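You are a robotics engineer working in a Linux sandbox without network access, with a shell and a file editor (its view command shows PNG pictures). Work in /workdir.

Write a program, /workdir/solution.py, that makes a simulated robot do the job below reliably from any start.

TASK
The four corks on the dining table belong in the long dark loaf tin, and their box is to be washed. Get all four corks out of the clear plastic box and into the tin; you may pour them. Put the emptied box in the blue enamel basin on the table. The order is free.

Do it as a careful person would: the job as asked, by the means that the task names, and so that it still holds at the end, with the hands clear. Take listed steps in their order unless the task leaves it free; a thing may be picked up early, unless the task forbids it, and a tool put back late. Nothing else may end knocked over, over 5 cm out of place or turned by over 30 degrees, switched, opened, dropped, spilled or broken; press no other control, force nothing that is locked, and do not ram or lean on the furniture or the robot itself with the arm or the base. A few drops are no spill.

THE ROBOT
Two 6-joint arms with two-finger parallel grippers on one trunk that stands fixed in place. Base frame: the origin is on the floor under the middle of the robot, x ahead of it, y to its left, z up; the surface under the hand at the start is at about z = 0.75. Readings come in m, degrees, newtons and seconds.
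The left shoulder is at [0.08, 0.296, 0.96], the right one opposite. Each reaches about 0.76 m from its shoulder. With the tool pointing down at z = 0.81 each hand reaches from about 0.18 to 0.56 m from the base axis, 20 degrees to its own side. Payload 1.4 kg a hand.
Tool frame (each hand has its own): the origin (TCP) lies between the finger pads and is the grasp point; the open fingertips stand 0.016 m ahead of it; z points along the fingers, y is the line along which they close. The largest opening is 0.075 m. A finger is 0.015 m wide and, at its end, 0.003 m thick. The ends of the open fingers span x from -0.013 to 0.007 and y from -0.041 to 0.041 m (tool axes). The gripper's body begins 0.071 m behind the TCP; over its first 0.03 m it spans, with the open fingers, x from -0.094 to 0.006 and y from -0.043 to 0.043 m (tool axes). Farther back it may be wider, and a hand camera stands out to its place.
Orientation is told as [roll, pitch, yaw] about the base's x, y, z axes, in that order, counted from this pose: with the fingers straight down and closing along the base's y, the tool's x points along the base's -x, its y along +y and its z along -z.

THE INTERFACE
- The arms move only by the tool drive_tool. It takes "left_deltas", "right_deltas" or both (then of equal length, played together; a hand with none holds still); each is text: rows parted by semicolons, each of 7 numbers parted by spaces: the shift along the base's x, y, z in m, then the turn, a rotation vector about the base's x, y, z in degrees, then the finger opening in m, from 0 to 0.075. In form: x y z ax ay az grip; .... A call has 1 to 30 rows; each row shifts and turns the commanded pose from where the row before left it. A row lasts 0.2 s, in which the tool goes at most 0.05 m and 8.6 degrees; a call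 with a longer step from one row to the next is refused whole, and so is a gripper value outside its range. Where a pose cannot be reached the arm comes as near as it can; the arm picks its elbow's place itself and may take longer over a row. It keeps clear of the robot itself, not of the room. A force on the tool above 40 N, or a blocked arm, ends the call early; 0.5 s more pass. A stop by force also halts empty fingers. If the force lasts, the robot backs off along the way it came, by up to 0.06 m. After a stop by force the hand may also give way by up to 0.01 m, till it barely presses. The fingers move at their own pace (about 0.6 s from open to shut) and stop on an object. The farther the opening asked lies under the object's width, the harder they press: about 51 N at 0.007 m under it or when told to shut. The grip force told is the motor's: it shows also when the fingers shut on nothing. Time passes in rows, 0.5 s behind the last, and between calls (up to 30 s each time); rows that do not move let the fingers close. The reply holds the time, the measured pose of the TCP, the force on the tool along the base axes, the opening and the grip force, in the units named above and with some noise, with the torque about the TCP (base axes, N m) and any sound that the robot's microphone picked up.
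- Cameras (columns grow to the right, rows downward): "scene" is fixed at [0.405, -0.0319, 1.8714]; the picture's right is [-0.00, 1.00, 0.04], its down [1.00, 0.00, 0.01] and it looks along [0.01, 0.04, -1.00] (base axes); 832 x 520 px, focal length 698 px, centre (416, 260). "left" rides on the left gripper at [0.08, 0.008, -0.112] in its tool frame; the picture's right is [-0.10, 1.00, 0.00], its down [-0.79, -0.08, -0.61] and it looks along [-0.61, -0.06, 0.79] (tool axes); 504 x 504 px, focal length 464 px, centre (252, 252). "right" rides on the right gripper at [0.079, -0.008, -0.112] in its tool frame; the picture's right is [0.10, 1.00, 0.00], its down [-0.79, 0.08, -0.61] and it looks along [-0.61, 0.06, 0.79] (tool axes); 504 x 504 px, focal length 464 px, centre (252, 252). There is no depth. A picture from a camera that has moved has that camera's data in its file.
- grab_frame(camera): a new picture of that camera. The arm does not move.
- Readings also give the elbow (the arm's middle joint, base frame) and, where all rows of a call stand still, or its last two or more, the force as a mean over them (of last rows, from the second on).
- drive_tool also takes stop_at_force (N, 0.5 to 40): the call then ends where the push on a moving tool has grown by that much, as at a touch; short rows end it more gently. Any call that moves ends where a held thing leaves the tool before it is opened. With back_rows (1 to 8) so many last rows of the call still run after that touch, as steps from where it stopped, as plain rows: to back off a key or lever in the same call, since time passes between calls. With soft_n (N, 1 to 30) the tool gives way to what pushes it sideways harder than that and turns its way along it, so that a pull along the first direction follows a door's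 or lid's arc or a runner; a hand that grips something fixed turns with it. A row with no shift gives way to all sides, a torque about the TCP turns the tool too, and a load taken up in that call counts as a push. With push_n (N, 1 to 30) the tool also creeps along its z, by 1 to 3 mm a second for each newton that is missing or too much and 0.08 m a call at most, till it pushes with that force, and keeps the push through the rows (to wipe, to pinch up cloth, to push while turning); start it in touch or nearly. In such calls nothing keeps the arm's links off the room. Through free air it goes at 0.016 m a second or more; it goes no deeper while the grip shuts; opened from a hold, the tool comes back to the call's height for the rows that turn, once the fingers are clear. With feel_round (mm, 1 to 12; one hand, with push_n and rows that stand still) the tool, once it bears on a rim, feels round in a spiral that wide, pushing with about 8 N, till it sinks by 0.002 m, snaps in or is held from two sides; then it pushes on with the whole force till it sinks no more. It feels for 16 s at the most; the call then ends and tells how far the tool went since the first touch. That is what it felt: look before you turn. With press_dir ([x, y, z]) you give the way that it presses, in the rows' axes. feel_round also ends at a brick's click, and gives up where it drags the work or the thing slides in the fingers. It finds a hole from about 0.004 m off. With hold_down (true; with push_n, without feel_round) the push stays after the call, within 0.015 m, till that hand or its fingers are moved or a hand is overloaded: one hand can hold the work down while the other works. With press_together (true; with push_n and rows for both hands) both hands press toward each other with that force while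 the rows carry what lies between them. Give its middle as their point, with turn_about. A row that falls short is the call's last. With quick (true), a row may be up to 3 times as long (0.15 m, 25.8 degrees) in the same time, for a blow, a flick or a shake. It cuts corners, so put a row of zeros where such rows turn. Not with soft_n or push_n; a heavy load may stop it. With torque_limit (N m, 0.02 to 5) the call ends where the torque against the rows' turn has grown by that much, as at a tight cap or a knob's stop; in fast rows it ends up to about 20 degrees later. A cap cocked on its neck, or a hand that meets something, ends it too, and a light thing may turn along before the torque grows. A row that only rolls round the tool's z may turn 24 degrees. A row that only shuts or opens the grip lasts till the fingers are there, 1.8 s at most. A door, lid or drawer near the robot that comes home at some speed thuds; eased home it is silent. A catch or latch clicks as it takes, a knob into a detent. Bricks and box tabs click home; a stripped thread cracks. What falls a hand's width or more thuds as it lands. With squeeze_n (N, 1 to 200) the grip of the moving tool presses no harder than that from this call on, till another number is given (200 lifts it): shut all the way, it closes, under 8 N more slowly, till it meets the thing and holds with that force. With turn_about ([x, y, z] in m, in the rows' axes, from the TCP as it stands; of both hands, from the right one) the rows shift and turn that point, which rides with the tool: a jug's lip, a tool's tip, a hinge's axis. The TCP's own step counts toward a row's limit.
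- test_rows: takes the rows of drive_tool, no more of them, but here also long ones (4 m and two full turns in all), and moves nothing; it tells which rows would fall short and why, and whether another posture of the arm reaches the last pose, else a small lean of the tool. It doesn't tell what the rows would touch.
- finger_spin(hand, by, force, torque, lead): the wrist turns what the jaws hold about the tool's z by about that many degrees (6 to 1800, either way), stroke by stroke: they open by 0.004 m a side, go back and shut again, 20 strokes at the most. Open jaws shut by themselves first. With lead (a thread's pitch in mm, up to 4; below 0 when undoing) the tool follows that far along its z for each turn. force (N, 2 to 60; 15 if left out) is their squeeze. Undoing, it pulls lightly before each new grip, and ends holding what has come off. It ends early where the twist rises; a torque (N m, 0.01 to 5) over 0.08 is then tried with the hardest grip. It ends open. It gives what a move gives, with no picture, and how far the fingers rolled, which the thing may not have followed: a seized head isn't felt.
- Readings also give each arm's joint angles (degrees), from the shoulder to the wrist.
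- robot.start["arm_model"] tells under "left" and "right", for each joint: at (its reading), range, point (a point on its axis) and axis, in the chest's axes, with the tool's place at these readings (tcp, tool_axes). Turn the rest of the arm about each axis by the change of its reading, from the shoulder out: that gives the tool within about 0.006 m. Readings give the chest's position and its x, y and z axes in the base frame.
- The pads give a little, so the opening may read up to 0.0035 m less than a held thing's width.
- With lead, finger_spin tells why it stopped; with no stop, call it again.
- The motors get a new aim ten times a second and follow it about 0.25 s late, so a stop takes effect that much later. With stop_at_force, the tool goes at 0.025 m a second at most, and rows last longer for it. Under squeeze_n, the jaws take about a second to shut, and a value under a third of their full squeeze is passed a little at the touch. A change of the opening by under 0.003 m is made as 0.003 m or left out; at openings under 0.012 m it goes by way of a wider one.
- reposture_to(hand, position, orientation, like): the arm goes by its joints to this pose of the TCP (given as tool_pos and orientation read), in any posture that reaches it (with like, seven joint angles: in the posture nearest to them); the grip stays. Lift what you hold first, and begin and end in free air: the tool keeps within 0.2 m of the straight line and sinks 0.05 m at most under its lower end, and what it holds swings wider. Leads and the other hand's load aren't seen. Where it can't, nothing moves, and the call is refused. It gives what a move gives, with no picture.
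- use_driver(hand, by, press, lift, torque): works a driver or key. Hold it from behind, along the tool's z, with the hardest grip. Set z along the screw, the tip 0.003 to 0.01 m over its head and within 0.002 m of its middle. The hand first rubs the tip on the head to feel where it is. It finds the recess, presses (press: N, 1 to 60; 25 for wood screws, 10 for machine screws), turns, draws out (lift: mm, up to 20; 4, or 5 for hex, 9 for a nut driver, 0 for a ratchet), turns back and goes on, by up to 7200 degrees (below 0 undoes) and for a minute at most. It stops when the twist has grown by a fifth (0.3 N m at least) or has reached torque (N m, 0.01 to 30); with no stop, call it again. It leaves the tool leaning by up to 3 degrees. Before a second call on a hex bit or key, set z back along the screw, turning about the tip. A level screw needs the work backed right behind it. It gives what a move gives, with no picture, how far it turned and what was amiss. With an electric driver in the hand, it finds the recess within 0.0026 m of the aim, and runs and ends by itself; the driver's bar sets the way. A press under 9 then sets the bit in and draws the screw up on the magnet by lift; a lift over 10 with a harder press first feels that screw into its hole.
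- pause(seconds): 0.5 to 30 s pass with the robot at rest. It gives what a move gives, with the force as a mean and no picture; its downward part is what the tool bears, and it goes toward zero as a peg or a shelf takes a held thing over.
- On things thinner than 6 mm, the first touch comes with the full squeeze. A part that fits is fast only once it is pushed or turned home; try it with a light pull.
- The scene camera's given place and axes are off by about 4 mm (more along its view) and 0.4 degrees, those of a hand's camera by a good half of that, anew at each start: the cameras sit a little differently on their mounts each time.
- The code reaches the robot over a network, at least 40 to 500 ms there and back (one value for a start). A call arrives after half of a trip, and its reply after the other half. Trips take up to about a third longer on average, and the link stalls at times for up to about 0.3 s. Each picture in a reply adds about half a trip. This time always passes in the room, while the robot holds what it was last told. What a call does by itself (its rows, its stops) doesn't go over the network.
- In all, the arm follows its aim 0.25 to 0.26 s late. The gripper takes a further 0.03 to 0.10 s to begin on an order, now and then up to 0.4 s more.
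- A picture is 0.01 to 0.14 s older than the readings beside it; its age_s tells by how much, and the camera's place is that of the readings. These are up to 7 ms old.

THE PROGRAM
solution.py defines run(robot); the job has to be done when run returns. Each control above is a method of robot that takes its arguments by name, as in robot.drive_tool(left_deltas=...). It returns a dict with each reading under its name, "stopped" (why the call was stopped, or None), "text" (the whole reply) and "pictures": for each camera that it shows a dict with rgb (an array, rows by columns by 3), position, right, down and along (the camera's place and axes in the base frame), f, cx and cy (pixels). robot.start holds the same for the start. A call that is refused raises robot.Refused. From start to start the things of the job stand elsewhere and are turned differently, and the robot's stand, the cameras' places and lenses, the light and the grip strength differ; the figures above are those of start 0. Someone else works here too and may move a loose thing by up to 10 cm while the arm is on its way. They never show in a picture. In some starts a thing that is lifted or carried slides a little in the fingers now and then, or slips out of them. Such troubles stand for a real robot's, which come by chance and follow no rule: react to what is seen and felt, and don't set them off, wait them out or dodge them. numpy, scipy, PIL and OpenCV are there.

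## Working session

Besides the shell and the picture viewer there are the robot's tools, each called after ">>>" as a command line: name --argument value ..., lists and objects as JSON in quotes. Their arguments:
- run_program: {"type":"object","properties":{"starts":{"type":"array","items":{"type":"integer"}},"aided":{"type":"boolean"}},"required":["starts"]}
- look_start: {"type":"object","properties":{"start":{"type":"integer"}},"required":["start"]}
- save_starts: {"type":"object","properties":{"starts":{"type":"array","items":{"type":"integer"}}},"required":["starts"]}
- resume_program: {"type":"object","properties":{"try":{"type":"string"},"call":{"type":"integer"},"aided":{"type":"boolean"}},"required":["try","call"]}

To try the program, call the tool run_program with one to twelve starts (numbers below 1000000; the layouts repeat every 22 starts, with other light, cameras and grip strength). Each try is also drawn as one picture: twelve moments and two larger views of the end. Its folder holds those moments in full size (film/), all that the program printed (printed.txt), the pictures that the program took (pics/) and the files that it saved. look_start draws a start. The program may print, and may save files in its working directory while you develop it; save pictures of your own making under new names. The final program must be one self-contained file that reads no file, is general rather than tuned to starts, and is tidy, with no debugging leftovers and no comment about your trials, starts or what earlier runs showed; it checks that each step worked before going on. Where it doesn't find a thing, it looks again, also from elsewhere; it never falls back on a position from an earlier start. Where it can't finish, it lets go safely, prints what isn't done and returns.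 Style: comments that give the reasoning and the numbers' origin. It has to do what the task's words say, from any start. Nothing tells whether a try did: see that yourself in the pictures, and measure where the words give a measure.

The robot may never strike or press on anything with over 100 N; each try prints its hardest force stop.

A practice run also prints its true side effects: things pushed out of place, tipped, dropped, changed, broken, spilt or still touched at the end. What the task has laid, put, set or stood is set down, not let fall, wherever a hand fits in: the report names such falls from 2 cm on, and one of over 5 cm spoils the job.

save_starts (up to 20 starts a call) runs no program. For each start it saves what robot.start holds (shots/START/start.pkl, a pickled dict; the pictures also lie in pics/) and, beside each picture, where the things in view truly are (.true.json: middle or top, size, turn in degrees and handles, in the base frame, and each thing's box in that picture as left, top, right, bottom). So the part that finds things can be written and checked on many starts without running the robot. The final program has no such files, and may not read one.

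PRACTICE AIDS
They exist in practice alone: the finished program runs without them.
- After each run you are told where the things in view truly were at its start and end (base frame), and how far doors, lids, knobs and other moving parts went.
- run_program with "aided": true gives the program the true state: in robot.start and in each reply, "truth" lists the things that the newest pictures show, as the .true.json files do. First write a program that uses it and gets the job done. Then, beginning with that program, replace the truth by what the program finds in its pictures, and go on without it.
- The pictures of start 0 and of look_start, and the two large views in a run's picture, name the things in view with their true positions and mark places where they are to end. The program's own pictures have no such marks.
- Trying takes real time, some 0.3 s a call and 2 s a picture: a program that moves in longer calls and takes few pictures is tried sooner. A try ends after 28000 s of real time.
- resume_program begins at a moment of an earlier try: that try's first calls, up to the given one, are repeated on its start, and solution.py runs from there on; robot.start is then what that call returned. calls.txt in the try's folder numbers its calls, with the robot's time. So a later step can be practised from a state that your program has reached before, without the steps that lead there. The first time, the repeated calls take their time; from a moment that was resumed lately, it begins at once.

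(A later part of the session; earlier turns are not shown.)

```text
           co(330,-150,768|65,82) ti(363,-153,785|-122,0) co(374,-191,768|-19,180) co(334,-196,768|-33,82) co(339,-243,768|-90,180) bo(473,98,785|96,0) ba(490,350,786|90,0)
 75.9 l lift [476.  34. 897.] err [ -2.   3. -12.] F [0.5, -0.2, -2.1] w 0.0021 51.0   
           co(330,-150,768|65,82) ti(363,-153,785|-122,0) co(374,-191,768|-19,180) co(334,-196,768|-33,82) co(339,-243,768|-90,180) bo(470,100,878|96,1) ba(490,350,786|90,0)
 79.2 l carry [492. 287. 898.] err [-2.  1. -3.] F [3.5, -0.1, -0.1] w 0.0021 50.8   
           co(330,-150,768|65,82) ti(363,-153,785|-122,0) co(374,-191,768|-19,180) co(334,-196,768|-33,82) co(339,-243,768|-90,180) bo(486,349,880|96,1) ba(490,350,786|90,0)
 82.0 l lower [495. 286. 838.] err [-0.  1.  5.] F [-1.0, 0.3, 1.0] w 0.0021 51.1   
           co(330,-150,768|65,82) ti(363,-153,785|-122,0) co(374,-191,768|-19,180) co(334,-196,768|-33,82) co(339,-243,768|-90,180) bo(489,349,820|96,2) ba(490,350,786|90,0)
 83.8 l open [494. 286. 837.] err [-1.  1.  4.] F [-0.8, -0.9, 1.7] w 0.0403 0.3   
           co(330,-150,768|65,82) ti(363,-153,785|-122,0) co(374,-191,768|-19,180) co(334,-196,768|-33,82) co(339,-243,768|-90,180) bo(488,351,809|97,0) ba(490,350,786|90,0)
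 85.6 l out [493. 286. 925.] err [-2.  1. -8.] F [-0.4, 1.2, -2.2] w 0.0403 0.0   
           co(330,-150,768|65,82) ti(363,-153,785|-122,0) co(374,-191,768|-19,180) co(334,-196,768|-33,82) co(339,-243,768|-90,180) bo(488,351,809|97,0) ba(490,350,786|90,0)
 88.9 l park [ 218.  481. 1017.] err [-2.  1. -3.] F [0.0, -0.1, -3.3] w 0.0403 0.0   
           co(330,-150,768|65,82) ti(363,-153,785|-122,0) co(374,-191,768|-19,180) co(334,-196,768|-33,82) co(339,-243,768|-90,180) bo(488,351,809|97,0) ba(490,350,786|90,0)

start 11: the program ran to its end; ended at 79 s after 50 calls; force stops 0; side effects: none; picture: runs/008_start11/film.png
truly, at the start (base frame, m): cork middle [0.45, 0.01, 0.768], turned 90.0 degrees; loaf tin middle [0.442, -0.18, 0.785], turned 100.0 degrees; cork middle [0.45, 0.07, 0.768], turned 90.0 degrees; cork middle [0.39, 0.01, 0.768], turned 90.0 degrees; cork middle [0.39, 0.07, 0.768], turned 90.0 degrees; food box middle [0.42, 0.04, 0.785], turned 90.0 degrees; enamel basin middle [0.44, 0.3, 0.786], turned 90.0 degrees; pepper shaker middle [0.6, -0.21, 0.792], turned 90.0 degrees
truly, at the end (base frame, m): cork middle [0.419, -0.217, 0.768], turned -27.0 degrees; loaf tin middle [0.442, -0.18, 0.785], turned 100.0 degrees; cork middle [0.484, -0.267, 0.768], turned -176.0 degrees; cork middle [0.429, -0.271, 0.768], turned 13.0 degrees; cork middle [0.466, -0.241, 0.768], turned -57.0 degrees; food box middle [0.439, 0.301, 0.809], turned 90.0 degrees; enamel basin middle [0.44, 0.3, 0.786], turned 90.0 degrees; napkin middle [0.36, -0.55, 0.752], its own corners [[0.436, -0.627, 0.751], [0.437, -0.62, 0.752], [0.432, -0.622, 0.753], [0.43, -0.623, 0.754]], 26% lying open; fork middle [0.5, -0.53, 0.752], turned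 90.0 degrees
 1.2] w 0.0402 0.1   
           co(419,-217,768|-27,180) ti(442,-180,785|100,0) co(484,-267,768|-176,82) co(429,-271,768|13,180) co(466,-241,768|-57,82) bo(422,41,785|90,0) ba(440,300,786|90,0)
 63.5 l down [421. 104. 807.] err [2. 0. 6.] F [1.1, -0.4, 1.6] w 0.0402 0.0   
           co(419,-217,768|-27,180) ti(442,-180,785|100,0) co(484,-267,768|-176,82) co(429,-271,768|13,180) co(466,-241,768|-57,82) bo(422,41,785|90,0) ba(440,300,786|90,0)
 64.7 l grip [420. 104. 807.] err [2. 0. 6.] F [-0.4, 1.5, 1.9] w 0.0121 0.1   
           co(419,-217,768|-27,180) ti(442,-180,785|100,0) co(484,-267,768|-176,82) co(429,-271,768|13,180) co(466,-241,768|-57,82) bo(422,44,785|90,0) ba(440,300,786|90,0)
 66.0 l grip [421. 102. 807.] err [ 2. -2.  7.] F [-0.7, 1.7, 3.3] w 0.0023 57.5   
           co(419,-217,768|-27,180) ti(442,-180,785|100,0) co(484,-267,768|-176,82) co(429,-271,768|13,180) co(466,-241,768|-57,82) bo(422,45,785|90,0) ba(440,300,786|90,0)
 68.0 l lift [416. 106. 901.] err [ -3.   2. -10.] F [-0.1, 0.7, -3.1] w 0.002 58.1   
           co(419,-217,768|-27,180) ti(442,-180,785|100,0) co(484,-267,768|-176,82) co(429,-271,768|13,180) co(466,-241,768|-57,82) bo(416,50,875|91,3) ba(440,300,786|90,0)
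 71.0 l carry [441. 366. 903.] err [1. 2. 3.] F [1.4, -0.5, 1.9] w 0.002 57.7   
           co(419,-217,768|-27,180) ti(442,-180,785|100,0) co(484,-267,768|-176,82) co(429,-271,768|13,180) co(466,-241,768|-57,82) bo(439,300,878|91,2) ba(440,300,786|90,0)
 73.2 l lower [442. 365. 834.] err [3. 3. 7.] F [1.8, 1.9, 3.0] w 0.002 57.9   
           co(419,-217,768|-27,180) ti(442,-180,785|100,0) co(484,-267,768|-176,82) co(429,-271,768|13,180) co(466,-241,768|-57,82) bo(440,301,810|91,2) ba(440,300,786|90,0)
 74.7 l open [442. 365. 834.] err [3. 3. 6.] F [0.2, 0.9, 2.9] w 0.0402 0.0   
           co(419,-217,768|-27,180) ti(442,-180,785|100,0) co(484,-267,768|-176,82) co(429,-271,768|13,180) co(466,-241,768|-57,82) bo(439,301,809|90,1) ba(440,300,786|90,0)
 76.3 l out [437. 364. 922.] err [-2.  3. -6.] F [-1.5, -0.2, -3.0] w 0.0402 0.1   
           co(419,-217,768|-27,180) ti(442,-180,785|100,0) co(484,-267,768|-176,82) co(429,-271,768|13,180) co(466,-241,768|-57,82) bo(439,301,809|90,1) ba(440,300,786|90,0)
 78.9 l park [ 223.  482. 1015.] err [ 3.  2. -5.] F [-1.9, -2.9, -4.0] w 0.0402 0.0   
           co(419,-217,768|-27,180) ti(442,-180,785|100,0) co(484,-267,768|-176,82) co(429,-271,768|13,180) co(466,-241,768|-57,82) bo(439,301,809|90,1) ba(440,300,786|90,0)

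start 12: the program ran to its end; ended at 80 s after 50 calls; force stops 0; side effects: none; picture: runs/008_start12/film.png
truly, at the start (base frame, m): cork middle [0.45, 0.06, 0.768], turned 90.0 degrees; loaf tin middle [0.316, -0.163, 0.785], turned 128.0 degrees; cork middle [0.45, 0.12, 0.768], turned 90.0 degrees; cork middle [0.39, 0.06, 0.768], turned 90.0 degrees; cork middle [0.39, 0.12, 0.768], turned 90.0 degrees; food box middle [0.42, 0.09, 0.785], turned 90.0 degrees; enamel basin middle [0.44, 0.35, 0.786], turned 90.0 degrees; pepper shaker middle [0.6, -0.16, 0.792], turned 90.0 degrees; salt shaker middle [0.6, -0.22, 0.792], turned 90.0 degrees
truly, at the end (base frame, m): cork middle [0.274, -0.158, 0.768], turned 47.0 degrees; loaf tin middle [0.316, -0.163, 0.785], turned 128.0 degrees; cork middle [0.314, -0.118, 0.768], turned 98.0 degrees; cork middle [0.243, -0.103, 0.768], turned -49.0 degrees; cork middle [0.314, -0.155, 0.768], turned 1.0 degrees; food box middle [0.447, 0.348, 0.809], turned 87.0 degrees; enamel basin middle [0.44, 0.35, 0.786], turned 90.0 degrees; napkin middle [0.36, -0.5, 0.752], its own corners [[0.436, -0.577, 0.751], [0.437, -0.57, 0.752], [0.432, -0.572, 0.753], [0.43, -0.573, 0.754]], 26% lying open; fork middle [0.5, -0.48, 0.752], turned 90.0 degrees
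420,93,785|88,0) ba(440,350,786|90,0)
-2.0 1 32.90784678590997 0.06954891585323267
 62.5 l hover [420.  29. 876.] err [ 2. -0.  8.] F [0.7, -0.1, 1.8] w 0.0399 0.0   
           co(274,-158,768|47,180) ti(316,-163,785|128,0) co(314,-118,768|98,180) co(243,-103,768|-49,82) co(314,-155,768|1,82) bo(420,93,785|88,0) ba(440,350,786|90,0)
 64.6 l down [419.  28. 806.] err [ 3. -1.  6.] F [0.6, 0.8, 1.7] w 0.0399 0.0   
           co(274,-158,768|47,180) ti(316,-163,785|128,0) co(314,-118,768|98,180) co(314,-155,768|1,82) bo(420,93,785|88,0) ba(440,350,786|90,0)
 65.8 l grip [418.  29. 805.] err [ 2. -0.  5.] F [0.2, -0.2, 2.0] w 0.012 0.1   
           co(274,-158,768|47,180) ti(316,-163,785|128,0) co(314,-118,768|98,180) co(314,-155,768|1,82) bo(420,82,785|87,0) ba(440,350,786|90,0)
 67.0 l grip [418.  30. 805.] err [2. 1. 5.] F [-1.0, -1.3, 3.5] w 0.0027 50.1   
           co(274,-158,768|47,180) ti(316,-163,785|128,0) co(314,-118,768|98,180) co(314,-155,768|1,82) bo(419,78,785|87,0) ba(440,350,786|90,0)
 69.0 l lift [413.  33. 900.] err [ -2.   4. -10.] F [-1.1, 0.1, -3.1] w 0.0021 49.9   
           co(274,-158,768|47,180) ti(316,-163,785|128,0) co(314,-118,768|98,180) co(314,-155,768|1,82) bo(415,79,877|86,2) ba(440,350,786|90,0)
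 71.9 l carry [437. 286. 901.] err [-1. -0.  1.] F [1.6, -1.3, 1.3] w 0.0021 50.2   
           co(274,-158,768|47,180) ti(316,-163,785|128,0) co(314,-118,768|98,180) co(314,-155,768|1,82) bo(446,348,885|87,1) ba(440,350,786|90,0)
 74.0 l lower [438. 285. 832.] err [-0. -1.  3.] F [1.1, 0.1, 1.5] w 0.0021 50.3   
           co(274,-158,768|47,180) ti(316,-163,785|128,0) co(314,-118,768|98,180) co(243,-103,768|-49,82) co(314,-155,768|1,82) bo(448,348,816|87,1) ba(440,350,786|90,0)
 75.4 l open [440. 286. 831.] err [ 1. -0.  3.] F [0.4, -0.4, 0.8] w 0.0402 0.1   
           co(274,-158,768|47,180) ti(316,-163,785|128,0) co(314,-118,768|98,180) co(243,-103,768|-49,82) co(314,-155,768|1,82) bo(447,348,809|87,3) ba(440,350,786|90,0)
 77.0 l out [438. 286. 922.] err [-1.  0. -6.] F [-0.4, -0.6, -2.2] w 0.0402 0.0   
           co(274,-158,768|47,180) ti(316,-163,785|128,0) co(314,-118,768|98,180) co(243,-103,768|-49,82) co(314,-155,768|1,82) bo(447,348,809|87,3) ba(440,350,786|90,0)
 80.0 l park [ 219.  480. 1018.] err [-1. -0. -2.] F [-1.2, -2.4, -1.9] w 0.0402 0.0   
           co(274,-158,768|47,180) ti(316,-163,785|128,0) co(314,-118,768|98,180) co(243,-103,768|-49,82) co(314,-155,768|1,82) bo(447,348,809|87,3) ba(440,350,786|90,0)
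```

```bash
cd /workdir; ls; ls dev runs | head -100; cat dev/base.py
```

```text
dev
pics
runs
shots
show.py
solution.py
start0
dev:
base.py
fin.py
mont.py
pour.py
proto.py
t.py
t2.py
t3.py
t4.py
t5.py

runs:
003_start0
004_start0
005_start8
006_start2
007_start8
008_start0
008_start1
008_start10
008_start11
008_start12
008_start2
008_start3
008_start4
008_start5
008_start6
008_start7
008_start9
import numpy as np, pickle
from scipy.spatial.transform import Rotation as Rot
R0=np.diag([-1.,1,-1])
def ori(rpy): return Rot.from_euler('xyz',rpy,degrees=True).as_matrix()@R0
def rz(a): return Rot.from_euler('z',a,degrees=True).as_matrix()
def ry(a): return Rot.from_euler('y',a,degrees=True).as_matrix()
def rx(a): return Rot.from_euler('x',a,degrees=True).as_matrix()
LOG=[];LAST=[None]
class H:
    def __init__(s,robot,side):
        s.r=robot;s.side=side;s.last=robot.start
        s.p=np.array(robot.start[side+'_tool_pos']);s.R=ori(robot.start[side+'_orientation']);s.g=0.075
    def go(s,p=None,R=None,g=None,step=0.03,still=1,**kw):
        p=s.p if p is None else np.array(p,float);R=s.R if R is None else R;g=s.g if g is None else g
        d=p-s.p;w=Rot.from_matrix(R@s.R.T).as_rotvec(degrees=True)
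        n=int(max(1,np.ceil(np.linalg.norm(d)/step),np.ceil(np.linalg.norm(w)/7)))
        rows=[list(d/n)+list(w/n)+[g]]*n+[[0]*6+[g]]*still
        while rows:
            t=';'.join(' '.join('%.5f'%v for v in r) for r in rows[:30]);rows=rows[30:]
            o=s.r.drive_tool(**{s.side+'_deltas':t},**kw)
        s.p,s.R,s.g,s.last=p,R,g,o;LAST[0]=o
        m=np.array(o[s.side+'_tool_pos']);Rm=ori(o[s.side+'_orientation'])
        print(s.side,'t',o['time'],'cmd',p.round(4),'err',((m-p)*1000).round(1),Rot.from_matrix(Rm@R.T).as_rotvec(degrees=True).round(1),'F',o[s.side+'_contact_force'],'w',o[s.side+'_grip_width'],o[s.side+'_grasp_force'],o[s.side+'_joint angles'],o['stopped'],[l for l in o['text'].split('\n') if not l.startswith(('left_','right_','chest','time','left j','right j'))])
        return o
def snap(robot,cam,tag=''):
    o=robot.grab_frame(camera=cam);o['tag']=tag;o['read']=LAST[0] or robot.start;LOG.append(o);return o
def dump(): pickle.dump(LOG,open('log.pkl','wb'))
class Kin:
    def __init__(s,start,side):
        m=start['arm_model'][side];k=[0,1,3,4,5,6]
        s.at=np.array(m['at'])[k];s.rng=np.array(m['range'])[k]
        s.pt=np.array(m['point'])[k]+np.array(start['chest position']);s.ax=np.array(m['axis'])[k]
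        s.ax/=np.linalg.norm(s.ax,axis=1)[:,None]
        s.tcp=np.array(m['tcp'])+np.array(start['chest position']);s.R=np.array(m['tool_axes']).T
    def fk(s,q):
        R=np.eye(3);t=np.zeros(3);A=[];P=[]
        for i in range(6):
            a=R@s.ax[i];p=R@s.pt[i]+t;A.append(a);P.append(p)
            Q=Rot.from_rotvec(a*np.radians(q[i]-s.at[i])).as_matrix()
            R=Q@R;t=Q@(t-p)+p
        return R@s.tcp+t,R@s.R,np.array(A),np.array(P)
    def ik(s,p,R,q=None):
        q=np.array(s.at if q is None else q,float)
        for it in range(40):
            x,Q,A,P=s.fk(q)
            e=np.r_[p-x,0.2*Rot.from_matrix(R@Q.T).as_rotvec()]
            if np.linalg.norm(e)<2e-4: break
            J=np.r_[np.cross(A,x-P).T,0.2*A.T]
            dq=np.degrees(J.T@np.linalg.solve(J@J.T+1e-5*np.eye(6),e))
            q=q+dq*min(1,20/np.abs(dq).max())
        m=np.minimum(q-s.rng[:,0],s.rng[:,1]-q)
        return q,np.linalg.norm(e),m
def pose(yaw,tilt=0,side=0): return rz(yaw)@ry(-tilt)@rx(side)@R0
def unit(v): return v/np.linalg.norm(v,axis=-1,keepdims=True)
class Geo:
    """closed form IK"""
    def __init__(s,start,side):
        m=start['arm_model'][side];k=[0,1,3,4,5,6];c=np.array(start['chest position'])
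        s.at=np.array(m['at'])[k];s.rng=np.array(m['range'])[k]
        P=np.array(m['point'])[k]+c;A=unit(np.array(m['axis'])[k]);tcp=np.array(m['tcp'])+c;T=np.array(m['tool_axes']).T
        W=P[4]+A[4]*((P[5]-P[4])@A[4])
        s.base=P[0][:2];s.sr=np.linalg.norm(P[1][:2]-P[0][:2]);s.sz=P[1][2]
        s.l1,s.l2,s.l3=[np.linalg.norm(b-a) for a,b in((P[1],P[2]),(P[2],P[3]),(P[3],W))]
        s.w=T.T@(W-tcp)
        s.off=np.zeros(6);s.sg=np.ones(6)
        raw=s.raw(tcp,T)[0]
        h=np.array([-np.sin(np.radians(raw[0])),np.cos(np.radians(raw[0])),0]);f=np.cross(h,[0,0,1])
        s.sg=np.sign([A[0][2],A[1]@h,A[2]@h,A[3]@h,A[4]@f,-A[5]@T[:,2]])
        s.off=s.at-s.sg*raw
    def raw(s,p,R):
        W=p+R@s.w;d=W[...,:2]-s.base;az=np.arctan2(d[...,1],d[...,0]);r=np.hypot(d[...,0],d[...,1])
        c,sn=np.cos(az),np.sin(az);o=0*c
        f=np.stack([c,sn,o],-1);h=np.stack([-sn,c,o],-1);z=R[...,2]
        side=np.arcsin(np.clip((z*h).sum(-1),-1,1))
        pitch=np.arctan2(-z[...,2],(z*f).sum(-1))   # below the horizontal
        pitch=np.where(pitch<-np.pi/2,pitch+2*np.pi,pitch)
        e=np.cos(pitch)[...,None]*f-np.sin(pitch)[...,None]*np.array([0,0,1.])
        n=np.cross(e,h)   # j5 axis
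        roll=np.arctan2((R[...,1]*-n).sum(-1),(R[...,0]*-n).sum(-1))
        a=r-s.l3*np.cos(pitch)-s.sr;b=W[...,2]+s.l3*np.sin(pitch)-s.sz;D=np.hypot(a,b)
        bend=np.arccos(np.clip((D*D-s.l1**2-s.l2**2)/(2*s.l1*s.l2),-1,1))
        up=np.arctan2(b,a)+np.arctan2(s.l2*np.sin(bend),s.l1+s.l2*np.cos(bend))
        q=np.degrees(np.stack([az,-up,bend,pitch+up-bend,side,roll],-1))
        return q,W,W-s.l3*e,n,s.l1+s.l2-D
    def ik(s,p,R):
        q,W,J4,n,slack=s.raw(p,R);q=s.sg*q+s.off
        return q,np.minimum(q-s.rng[:,0],s.rng[:,1]-q),W,J4,n,slack
SECT=np.array([(0.015,-0.004,0.007,0.003),(0,-0.015,0.007,0.004),(-0.014,-0.027,0.008,0.007),(-0.029,-0.042,0.009,0.012),(-0.039,-0.053,0.010,0.016),(-0.056,-0.094,0.012,0.024),(-0.07,-0.094,0.012,0.024)])
def hand_pts(g):
    z=np.linspace(0.014,-0.07,13);S=[np.interp(-z,-SECT[:,0],SECT[:,k]) for k in(1,2,3)]
    P=[np.stack([x,sg*(g/2+S[2]),z],-1) for x in S[:2] for sg in(-1,1)]
    return np.concatenate(P+[[[x,y,-0.112] for x in(0.07,0.098) for y in(-0.02,0.02)]])
def sd_rect(P,c,yaw,half,rad):
    a=np.radians(yaw);dx=P[...,0]-c[0];dy=P[...,1]-c[1]
    u=np.abs(dx*np.cos(a)+dy*np.sin(a))-half[0]+rad;v=np.abs(-dx*np.sin(a)+dy*np.cos(a))-half[1]+rad
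    return np.hypot(np.maximum(u,0),np.maximum(v,0))+np.minimum(np.maximum(u,v),0)-rad
Y,T,S=[a.ravel() for a in np.meshgrid(np.arange(-90,171,10.),np.arange(0,36,5.),np.arange(-20,21,5.),indexing='ij')]
CAND=Rot.from_euler('xyz',np.stack([S,-T,Y],-1),degrees=True).as_matrix()@R0
def plan_pick(G,p,c,yaw,half,others,g=0.044,rad=0.018):
    P=p+hand_pts(g)@CAND.swapaxes(-1,-2)
    sd=-sd_rect(P,c,yaw,half,rad);h=P[...,2]-0.82
    cl=np.where(h>0,np.hypot(np.maximum(sd,0),h),np.maximum(sd,h)).min(-1)
    for o in others:
        cl=np.minimum(cl,np.hypot(np.maximum(np.hypot(P[...,0]-o[0],P[...,1]-o[1])-0.016,0),np.maximum(P[...,2]-0.782,0)).min(-1))
    mm=np.min([G.ik(p+[0,0,dz],CAND)[1].min(-1) for dz in(0,0.085)],0)
    sc=np.minimum(cl*1000,10)-np.abs(S)*0.15-np.maximum(0,15-mm)*0.3-100*(mm<4)
    i=sc.argmax();return CAND[i],(Y[i],T[i],S[i]),cl[i],mm[i]
```

```bash
cd /workdir; cat dev/proto.py; echo ------; cat dev/pour.py
```

```text
TR=[]
def things(o,n): return [t for t in o['truth'] if t['name']==n]
def brief(o):
    return ' '.join('%s(%.0f,%.0f,%.0f|%d,%d)'%(t['name'].split()[-1][:2],*(np.array(t['centre'])*1000),t['yaw'],t['tilt']) for t in o['truth'] if t['name'] in('cork','food box','loaf tin','enamel basin'))
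class A:
    def __init__(s,robot,side):
        s.r=robot;s.side=side;s.G=Geo(robot.start,side);s.take(robot.start);s.p,s.R,s.g=s.m,s.Rm,0.075
    def take(s,o):
        s.last=o;s.m=np.array(o[s.side+'_tool_pos']);s.Rm=ori(o[s.side+'_orientation']);s.w=o[s.side+'_grip_width']
    def go(s,tag,*way,g=None,step=0.03,still=1,**kw):
        g=s.g if g is None else g;rows=[];p0,R0_=s.p,s.R
        for p,R in way:
            p=np.array(p,float);R=R0_ if R is None else R
            d=p-p0;w=Rot.from_matrix(R@R0_.T).as_rotvec(degrees=True)
            n=int(max(1,np.ceil(np.linalg.norm(d)/step),np.ceil(np.linalg.norm(w)/8)))
            rows+=[list(d/n)+list(w/n)+[g]]*n;p0,R0_=p,R
        rows+=[[0]*6+[g]]*still
        while rows:
            t=';'.join(' '.join('%.5f'%v for v in r) for r in rows[:30]);rows=rows[30:]
            o=s.r.drive_tool(**{s.side+'_deltas':t},**kw)
            if o['stopped']: break
        s.take(o);LAST[0]=o;s.p,s.R,s.g=p0,R0_,g
        ex=[l for l in o['text'].split('\n') if not l.startswith(('left_','right_','chest','time','left j','right j'))]
        print('%5.1f'%o['time'],s.side[0],tag,(s.m*1000).round(0),'err',((s.m-s.p)*1000).round(0),'F',o[s.side+'_contact_force'],'w',s.w,o[s.side+'_grasp_force'],o['stopped'] or '',ex or '','\n          ',brief(o));TR.append((tag,s.side,s.p,s.R,o))
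        if o['stopped'] or np.linalg.norm(s.m-s.p)>0.025: s.p,s.R=s.m,s.Rm
        return o
    def to(s,tag,p,**kw): return s.go(tag,(np.array(p)+s.p-s.m,None),**kw)
def inside(t,c,m=0): return sd_rect(np.array(c['centre']),t['centre'],t['yaw'],np.array(t['size'][:2])/2,0.015)<m
def run(robot):
    L=A(robot,'left');Rr=A(robot,'right');up=np.array([0,0,1.])
    L.go('park',([0.22,0.48,1.02],pose(40,10)))
    PARK=([0.2,-0.5,1.02],pose(-50,10))
    Rr.go('park',PARK)
    for it in range(7):
        o=snap(robot,'scene','survey');box=things(o,'food box')[0];tin=things(o,'loaf tin')[0]
        todo=[c for c in things(o,'cork') if not inside(tin,c)]
        if not todo: break
        c=min(todo,key=lambda c:np.hypot(c['centre'][0]-.06,c['centre'][1]+.3))
        for k in range(3):
            p=np.array(c['centre'])+[0,0,0.015]
            if inside(box,c): R,a,cl,mm=plan_pick(Rr.G,p,box['centre'],box['yaw'],(0.063,0.063),[t['centre'] for t in todo if t is not c])
            else: R,a,cl,mm=plan_pick(Rr.G,p,p,0,(0.2,0.2),[t['centre'] for t in todo if t is not c])
            print('plan',a,cl,mm)
            Rr.go('hover',(p+0.10*up,R),(p+0.07*up,R),g=0.044)
            o=snap(robot,'right','hover')
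            cs=things(o,'cork')
            if not cs: break
            c2=min(cs,key=lambda t:np.linalg.norm(np.array(t['centre'])-c['centre']))
            if np.linalg.norm(np.array(c2['centre'])-c['centre'])<0.005: break
            print('MOVED');c=None;break
        if c is None or not cs:
            Rr.go('park',(Rr.p+0.04*up,None),PARK);continue
        Rr.to('mid',p+0.026*up,step=0.015)
        o=snap(robot,'right','mid');c=min(things(o,'cork'),key=lambda t:np.linalg.norm(np.array(t['centre'])-c['centre']));p=np.array(c['centre'])+[0,0,0.015]
        Rr.to('down',p,step=0.01)
        snap(robot,'right','down')
        Rr.go('grip',g=0.0,squeeze_n=20)
        o=Rr.go('lift',(Rr.p+0.1*up,None),step=0.02)
        snap(robot,'right','held')
        if Rr.w>0.02:
            tin=things(snap(robot,'scene','carry'),'loaf tin')[0];n=4-len(todo)
            u=np.array([np.cos(np.radians(tin['yaw'])),np.sin(np.radians(tin['yaw'])),0])
            q=np.array(tin['centre'])+u*[-0.069,0.069,-0.023,0.023][n];q[2]=0.787
            best=None
            for dy in range(-150,151,10):
                Q=rz(dy)@R;P=q+hand_pts(0.044)@Q.T;sd=-sd_rect(P,tin['centre'],tin['yaw'],(0.119,0.059),0.01);h=P[:,2]-0.82
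                cl=np.where(h>0,np.hypot(np.maximum(sd,0),h),np.maximum(sd,h)).min()
                mm=min(Rr.G.ik(q+dz*up,Q)[1].min() for dz in(0,0.09))
                sc=min(cl*1000,15)-0.3*max(0,15-mm)-100*(mm<4)-abs(dy)*0.03
                if best is None or sc>best[0]: best=(sc,Q,cl,mm,dy)
            print('place',best[2:])
            o=Rr.go('carry',(q+0.095*up,best[1]),(q+0.08*up,None))
            snap(robot,'right','overtin')
            if Rr.w>0.02:
                Rr.to('lower',q,step=0.015);Rr.go('open',g=0.044,still=2);Rr.go('out',(Rr.p+0.1*up,None))
        Rr.go('park',PARK,g=0.075)
    o=snap(robot,'scene','empty');box=things(o,'food box')[0]
    for k in range(3):
        a=(box['yaw']+45)%90-45;p=np.array(box['centre'])+rz(a)@[0,0.064,0];p[2]=0.806;R=pose(a,20)
        L.go('hover',(p+0.1*up,R),(p+0.06*up,R),g=0.05)
        o=snap(robot,'left','boxhover');o=snap(robot,'scene','boxhover');b2=things(o,'food box')[0]
        if np.linalg.norm(np.array(b2['centre'])-box['centre'])<0.005: break
        box=b2
    L.to('down',p,step=0.015);snap(robot,'left','boxdown');L.go('grip',g=0.0,squeeze_n=200)
    L.go('lift',(L.p+0.1*up,None),step=0.02);snap(robot,'left','boxheld')
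    o=snap(robot,'scene','boxheld');b=np.array(things(o,'enamel basin')[0]['centre'])
    q=b+rz(a)@[0,0.064,0];q[2]=0.9
    L.go('carry',(q+0.015*up,None),(q,None));o=snap(robot,'left','overbasin');snap(robot,'scene','overbasin')
    q[2]=0.835;L.to('lower',q,step=0.015)
    for k in range(5): L.go('lower',(L.p-0.005*up,None))
    L.go('open',g=0.04,still=3);L.go('out',(L.p+0.1*up,None));L.go('park',([0.22,0.48,1.02],pose(40,10)))
    snap(robot,'scene','end')
    dump()
------
HAND=np.array([[x,y,z] for x in(-.094,.012) for y in(-.06,.06) for z in(-.06,-.1)]+[[.095,y,z] for y in(-.025,.025) for z in (-.11,-.14)])
up=np.array([0,0,1.])
def pour_path(G,t,dl,side,tin,thmax,lipz,ps0,p0):
    th=np.arange(0,thmax+1,8.5);ps=np.arange(-180,180,2.5)
    d=np.array([np.cos(np.radians(dl)),side*np.sin(np.radians(dl)),0])
    lip=np.array([0.064,side*0.03,0])
    Rt=Rot.from_rotvec(np.radians(th)[:,None]*np.cross([0,0,1],d)).as_matrix()
    Rz=Rot.from_euler('z',ps[:,None],degrees=True).as_matrix();Rb=Rz[None]@Rt[:,None]
    L=np.zeros((len(th),len(ps),3))+np.array(tin['centre'])-0.025*(Rz@d)
    C=np.array([[x,y,z] for x in(-.06,.06) for y in(-.06,.06) for z in(0,-.07)])
    L[...,2]=lipz-((C-lip)@Rt.swapaxes(-1,-2))[...,2].min(-1)[:,None]
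    p=L+Rb@(np.array([0,-side*0.064,-0.012])-lip);R=Rb@pose(0,t)
    q,m,W,J4,n,slack=G.ik(p,R)
    low=np.min([W[...,2]-0.04,J4[...,2]-0.04,(W-0.07*n)[...,2]-0.03,(p[...,None,:]+HAND@R.swapaxes(-1,-2))[...,2].min(-1)],0)
    sc=np.minimum(np.minimum(m.min(-1),25),np.minimum((low-0.8)*500,(np.minimum(W[...,0],J4[...,0])-0.17)*500))
    cost=np.exp(-np.maximum(sc,-30)/4)*1000
    f=np.linspace(0,1,8)[:,None];dp=(ps-ps0+180)%360-180
    Rm=Rot.from_euler('z',(ps0+f*dp).reshape(-1,1),degrees=True).as_matrix().reshape(8,-1,3,3)@pose(0,t)
    mt=G.ik(p0+f[...,None]*(p[0]-p0),Rm)[1].min(-1).min(0)
    V=cost[0]+np.exp(-np.maximum(mt,-30)/4)*1000+dp**2*0.02;bp=[]
    for i in range(1,len(th)):
        dq=np.abs(q[i][:,None]-q[i-1][None]).max(-1)
        c=V[None]+dq**2*0.3+(ps[:,None]-ps[None])**2*0.3;bp.append(c.argmin(1));V=c.min(1)+cost[i]
    path=[V.argmin()]
    for b in bp[::-1]: path.append(b[path[-1]])
    return V.min(),[(th[i],ps[j],p[i,j],R[i,j],sc[i,j],q[i,j]) for i,j in enumerate(path[::-1])]
def wall_grips(G,box,tin,basin,t,g=0.036):
    out=[]
    for k in range(4):
        for side in(1,-1):
            yaw=(box['yaw']+90*k+180)%360-180;R=pose(yaw,t);p=np.array(box['centre'])+rz(yaw)@[0,-side*0.064,0];p[2]+=0.023
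            mm=min(G.ik(p+dz*up,R)[1].min() for dz in(0,0.11))
            P=p+np.r_[hand_pts(g),HAND]@R.T
            cl=min(np.hypot(np.maximum(sd_rect(P,tin['centre'],tin['yaw'],(.125,.065),.01),0),np.maximum(P[:,2]-0.82,0)).min(),np.hypot(np.maximum(np.hypot(*(P[:,:2]-basin['centre'][:2]).T)-.125,0),np.maximum(P[:,2]-0.82,0)).min())
            out.append((min(mm,20,cl*1000),yaw,side,p,R,mm,cl))
    return sorted(out,key=lambda a:-a[0])
def survey(robot,tag):
    o=snap(robot,'scene',tag);return [(things(o,n) or [None])[0] for n in('food box','loaf tin','enamel basin')]
def run(robot):
    L=A(robot,'left');Rr=A(robot,'right')
    LP=([0.22,0.48,1.02],pose(40,10));RP=([0.2,-0.5,1.02],pose(-50,10))
    L.go('park',LP);Rr.go('park',RP)
    box,tin,basin=survey(robot,'survey');t=52
    for k in range(3):
        c=[]
        for s,yaw,side,p,R,mm,cl in wall_grips(Rr.G,box,tin,basin,t):
            if s>3:
                V,path=pour_path(Rr.G,t,25,side,tin,128,0.845,yaw,p+0.11*up);c.append((V+3000*np.exp(-s/6),yaw,side,p,R,path));print('cand',round(V),yaw,side,round(mm),round(cl*1000),[round(x[4]) for x in path],path[0][1],path[-1][1])
        V,yaw,side,p,R,path=min(c,key=lambda a:a[0])
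        Rr.go('hover',(p+0.12*up,R),(p+0.06*up,R),g=0.036);snap(robot,'right','hover')
        b2,_,_=survey(robot,'hover')
        if b2 is None or np.linalg.norm(np.array(b2['centre'])-box['centre'])<0.005: break
        box=b2;print('MOVED')
    Rr.to('down',p,step=0.015);snap(robot,'right','down');Rr.go('grip',g=0.012,still=2);Rr.go('grip',g=0.0,still=2);home=(Rr.m,R)
    Rr.go('lift',(Rr.p+0.11*up,None),step=0.02);snap(robot,'right','held')
    tin=survey(robot,'held')[1] or tin
    for k in range(2):
        V,path=pour_path(Rr.G,t,25,side,tin,128,0.845,yaw,Rr.p)
        Rr.go('carry',path[0][2:4]);t2=survey(robot,'overtin')[1] or tin
        if np.linalg.norm(np.array(t2['centre'])-tin['centre'])<0.005: break
        tin=t2;print('MOVED')
    Rr.go('tilt',*[x[2:4] for x in path[1:11]]);snap(robot,'right','tilted');survey(robot,'tilted')
    for x in path[11:]: Rr.go('pour %d'%x[0],x[2:4],step=0.004,still=0)
    snap(robot,'right','poured');survey(robot,'poured')
    Rr.go('back',*[x[2:4] for x in path[::-1]]);snap(robot,'right','back')
    Rr.go('return',(home[0]+0.11*up,home[1]));Rr.to('set',home[0],step=0.015);Rr.go('open',g=0.036,still=2);Rr.go('out',(Rr.p+0.1*up,None));Rr.go('park',RP)
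    box,tin,basin=survey(robot,'empty')
    for k in range(3):
        s,yaw,side,p,R,mm,cl=max(wall_grips(L.G,box,tin,basin,20),key=lambda a:a[0]-abs(a[1])*0.05);print(yaw,side,mm,cl)
        L.go('hover',(p+0.1*up,R),(p+0.06*up,R),g=0.04)
        snap(robot,'left','boxhover');b2=survey(robot,'boxhover')[0]
        if b2 is None or np.linalg.norm(np.array(b2['centre'])-box['centre'])<0.005: break
        box=b2;print('MOVED')
    L.to('down',p,step=0.015);L.go('grip',g=0.012,still=2);L.go('grip',g=0.0,still=2)
    L.go('lift',(L.p+0.11*up,None),step=0.02);snap(robot,'left','boxheld')
    for k in range(3):
        q=np.array(basin['centre'])+rz(yaw)@[0,-side*0.064,0];q[2]=0.9
        L.go('carry',(q+0.015*up,None),(q,None));snap(robot,'left','overbasin');b2=survey(robot,'overbasin')[2] or basin
        if np.linalg.norm(np.array(b2['centre'])-basin['centre'])<0.005: break
        basin=b2;print('MOVED')
    q[2]=0.83;L.to('lower',q,step=0.015)
    L.go('open',g=0.04,still=3);L.go('out',(L.p+0.1*up,None));L.go('park',LP)
    snap(robot,'scene','end')
    dump();pickle.dump(TR,open('tr.pkl','wb'))
```

```bash
cd /workdir; ls runs/008_start0 runs/008_start0/pics | head -60; for s in 0 1 2 3 4 5 6 7 9 10 11 12; do echo == $s; grep -n -i "MOVED\|reach\|slip\|slid\|sound\|thud" runs/008_start$s/printed.txt | cut -c1-250; done
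```

```text
runs/008_start0:
calls.txt
film
film.png
log.pkl
pics
printed.txt
solution.py
tr.pkl

runs/008_start0/pics:
000_left.json
000_left.png
000_right.json
000_right.png
000_scene.json
000_scene.png
004_scene.json
004_scene.png
007_right.json
007_right.png
008_scene.json
008_scene.png
010_right.json
010_right.png
015_right.json
015_right.png
016_scene.json
016_scene.png
018_scene.json
018_scene.png
020_right.json
020_right.png
021_scene.json
021_scene.png
028_right.json
028_right.png
029_scene.json
029_scene.png
033_right.json
033_right.png
041_scene.json
041_scene.png
043_left.json
043_left.png
044_scene.json
044_scene.png
050_left.json
050_left.png
052_left.json
052_left.png
053_scene.json
053_scene.png
059_scene.json
059_scene.png
== 0
28: 33.0 r pour 119 [ 533. -197.  946.] err [-1. -0.  2.] F [-6.5, 4.6, 0.6] w 0.0022 50.8  ['heard: thud'] 
== 1
31: 35.2 r pour 127 [ 501. -337.  936.] err [ 0.  2. -1.] F [-4.2, 5.4, 0.5] w 0.002 53.3  ['heard: thud'] 
== 2
30: 38.5 r pour 127 [ 443. -199.  937.] err [-3.  2.  0.] F [-0.7, 0.2, 0.7] w 0.002 54.6  ['heard: thud, thud'] 
== 3
29: 43.8 r pour 119 [ 489. -303.  942.] err [-1.  2. -2.] F [-5.9, 5.7, 0.8] w 0.0021 50.4  ['heard: thud'] 
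== 4
28: 33.7 r pour 119 [ 518. -296.  944.] err [-1.  0. -0.] F [-1.8, -3.6, 0.1] w 0.0022 54.5  ['heard: thud, thud'] 
30: 35.3 r pour 127 [ 518. -282.  939.] err [-1. -1.  2.] F [-5.3, -6.1, 1.8] w 0.0022 55.1  ['heard: thud'] 
45: 61.6 l hover [496.  13. 926.] err [-48.  80.  58.] F [-2.6, 1.9, -1.8] w 0.04 0.0  ['left hand out of reach, approached as far as the arm can: row 19 (row 19: joint 4 at its end (1 is at the shoulder); short by 0.009 m and 1.0 degrees)'] 
47: 62.9 l down [499.   3. 919.] err [-45.  70. 111.] F [-1.3, 0.2, 0.2] w 0.04 0.1  ["left hand out of reach, approached as far as the arm can: row 2 (row 2: the arm can't take that pose from this posture; short by 0.014 m and 0.0 degrees)"] 
53: 66.1 l lift [500.   4. 919.] err [   1.    1. -110.] F [-0.4, 0.1, 0.5] w 0.0 42.5  ["left hand out of reach, approached as far as the arm can: row 1 (row 1: the arm can't take that pose from this posture; short by 0.015 m and 0.0 degrees)"] 
== 5
30: 44.0 r pour 127 [ 407. -158.  934.] err [ 1. -3. -3.] F [-1.1, -3.9, 2.7] w 0.0022 49.2  ['heard: thud'] 
== 6
30: 36.5 r pour 127 [ 483. -258.  937.] err [-2.  1. -0.] F [-3.8, 4.9, 1.2] w 0.0023 53.3  ['heard: thud'] 
== 7
31: 38.2 r pour 127 [ 515. -260.  936.] err [-2. -0. -1.] F [-1.7, -1.1, 0.4] w 0.0021 52.8  ['heard: thud'] 
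== 9
28: 36.2 r pour 119 [ 470. -193.  941.] err [-3.  0. -3.] F [-6.5, 3.5, 1.0] w 0.0022 49.5  ['heard: thud, thud'] 
== 10
28: 37.8 r pour 119 [ 417. -138.  943.] err [-3. -1. -1.] F [-2.6, 1.1, 0.9] w 0.0021 51.1  ['heard: thud'] 
== 11
29: 35.8 r pour 127 [ 502. -189.  934.] err [-2.  0. -3.] F [-7.4, 4.2, 2.5] w 0.002 57.8  ['heard: thud'] 
== 12
28: 34.1 r pour 119 [ 361. -128.  943.] err [-1. -2. -1.] F [0.5, -5.9, 0.2] w 0.0021 49.9  ['heard: thud'] 
```

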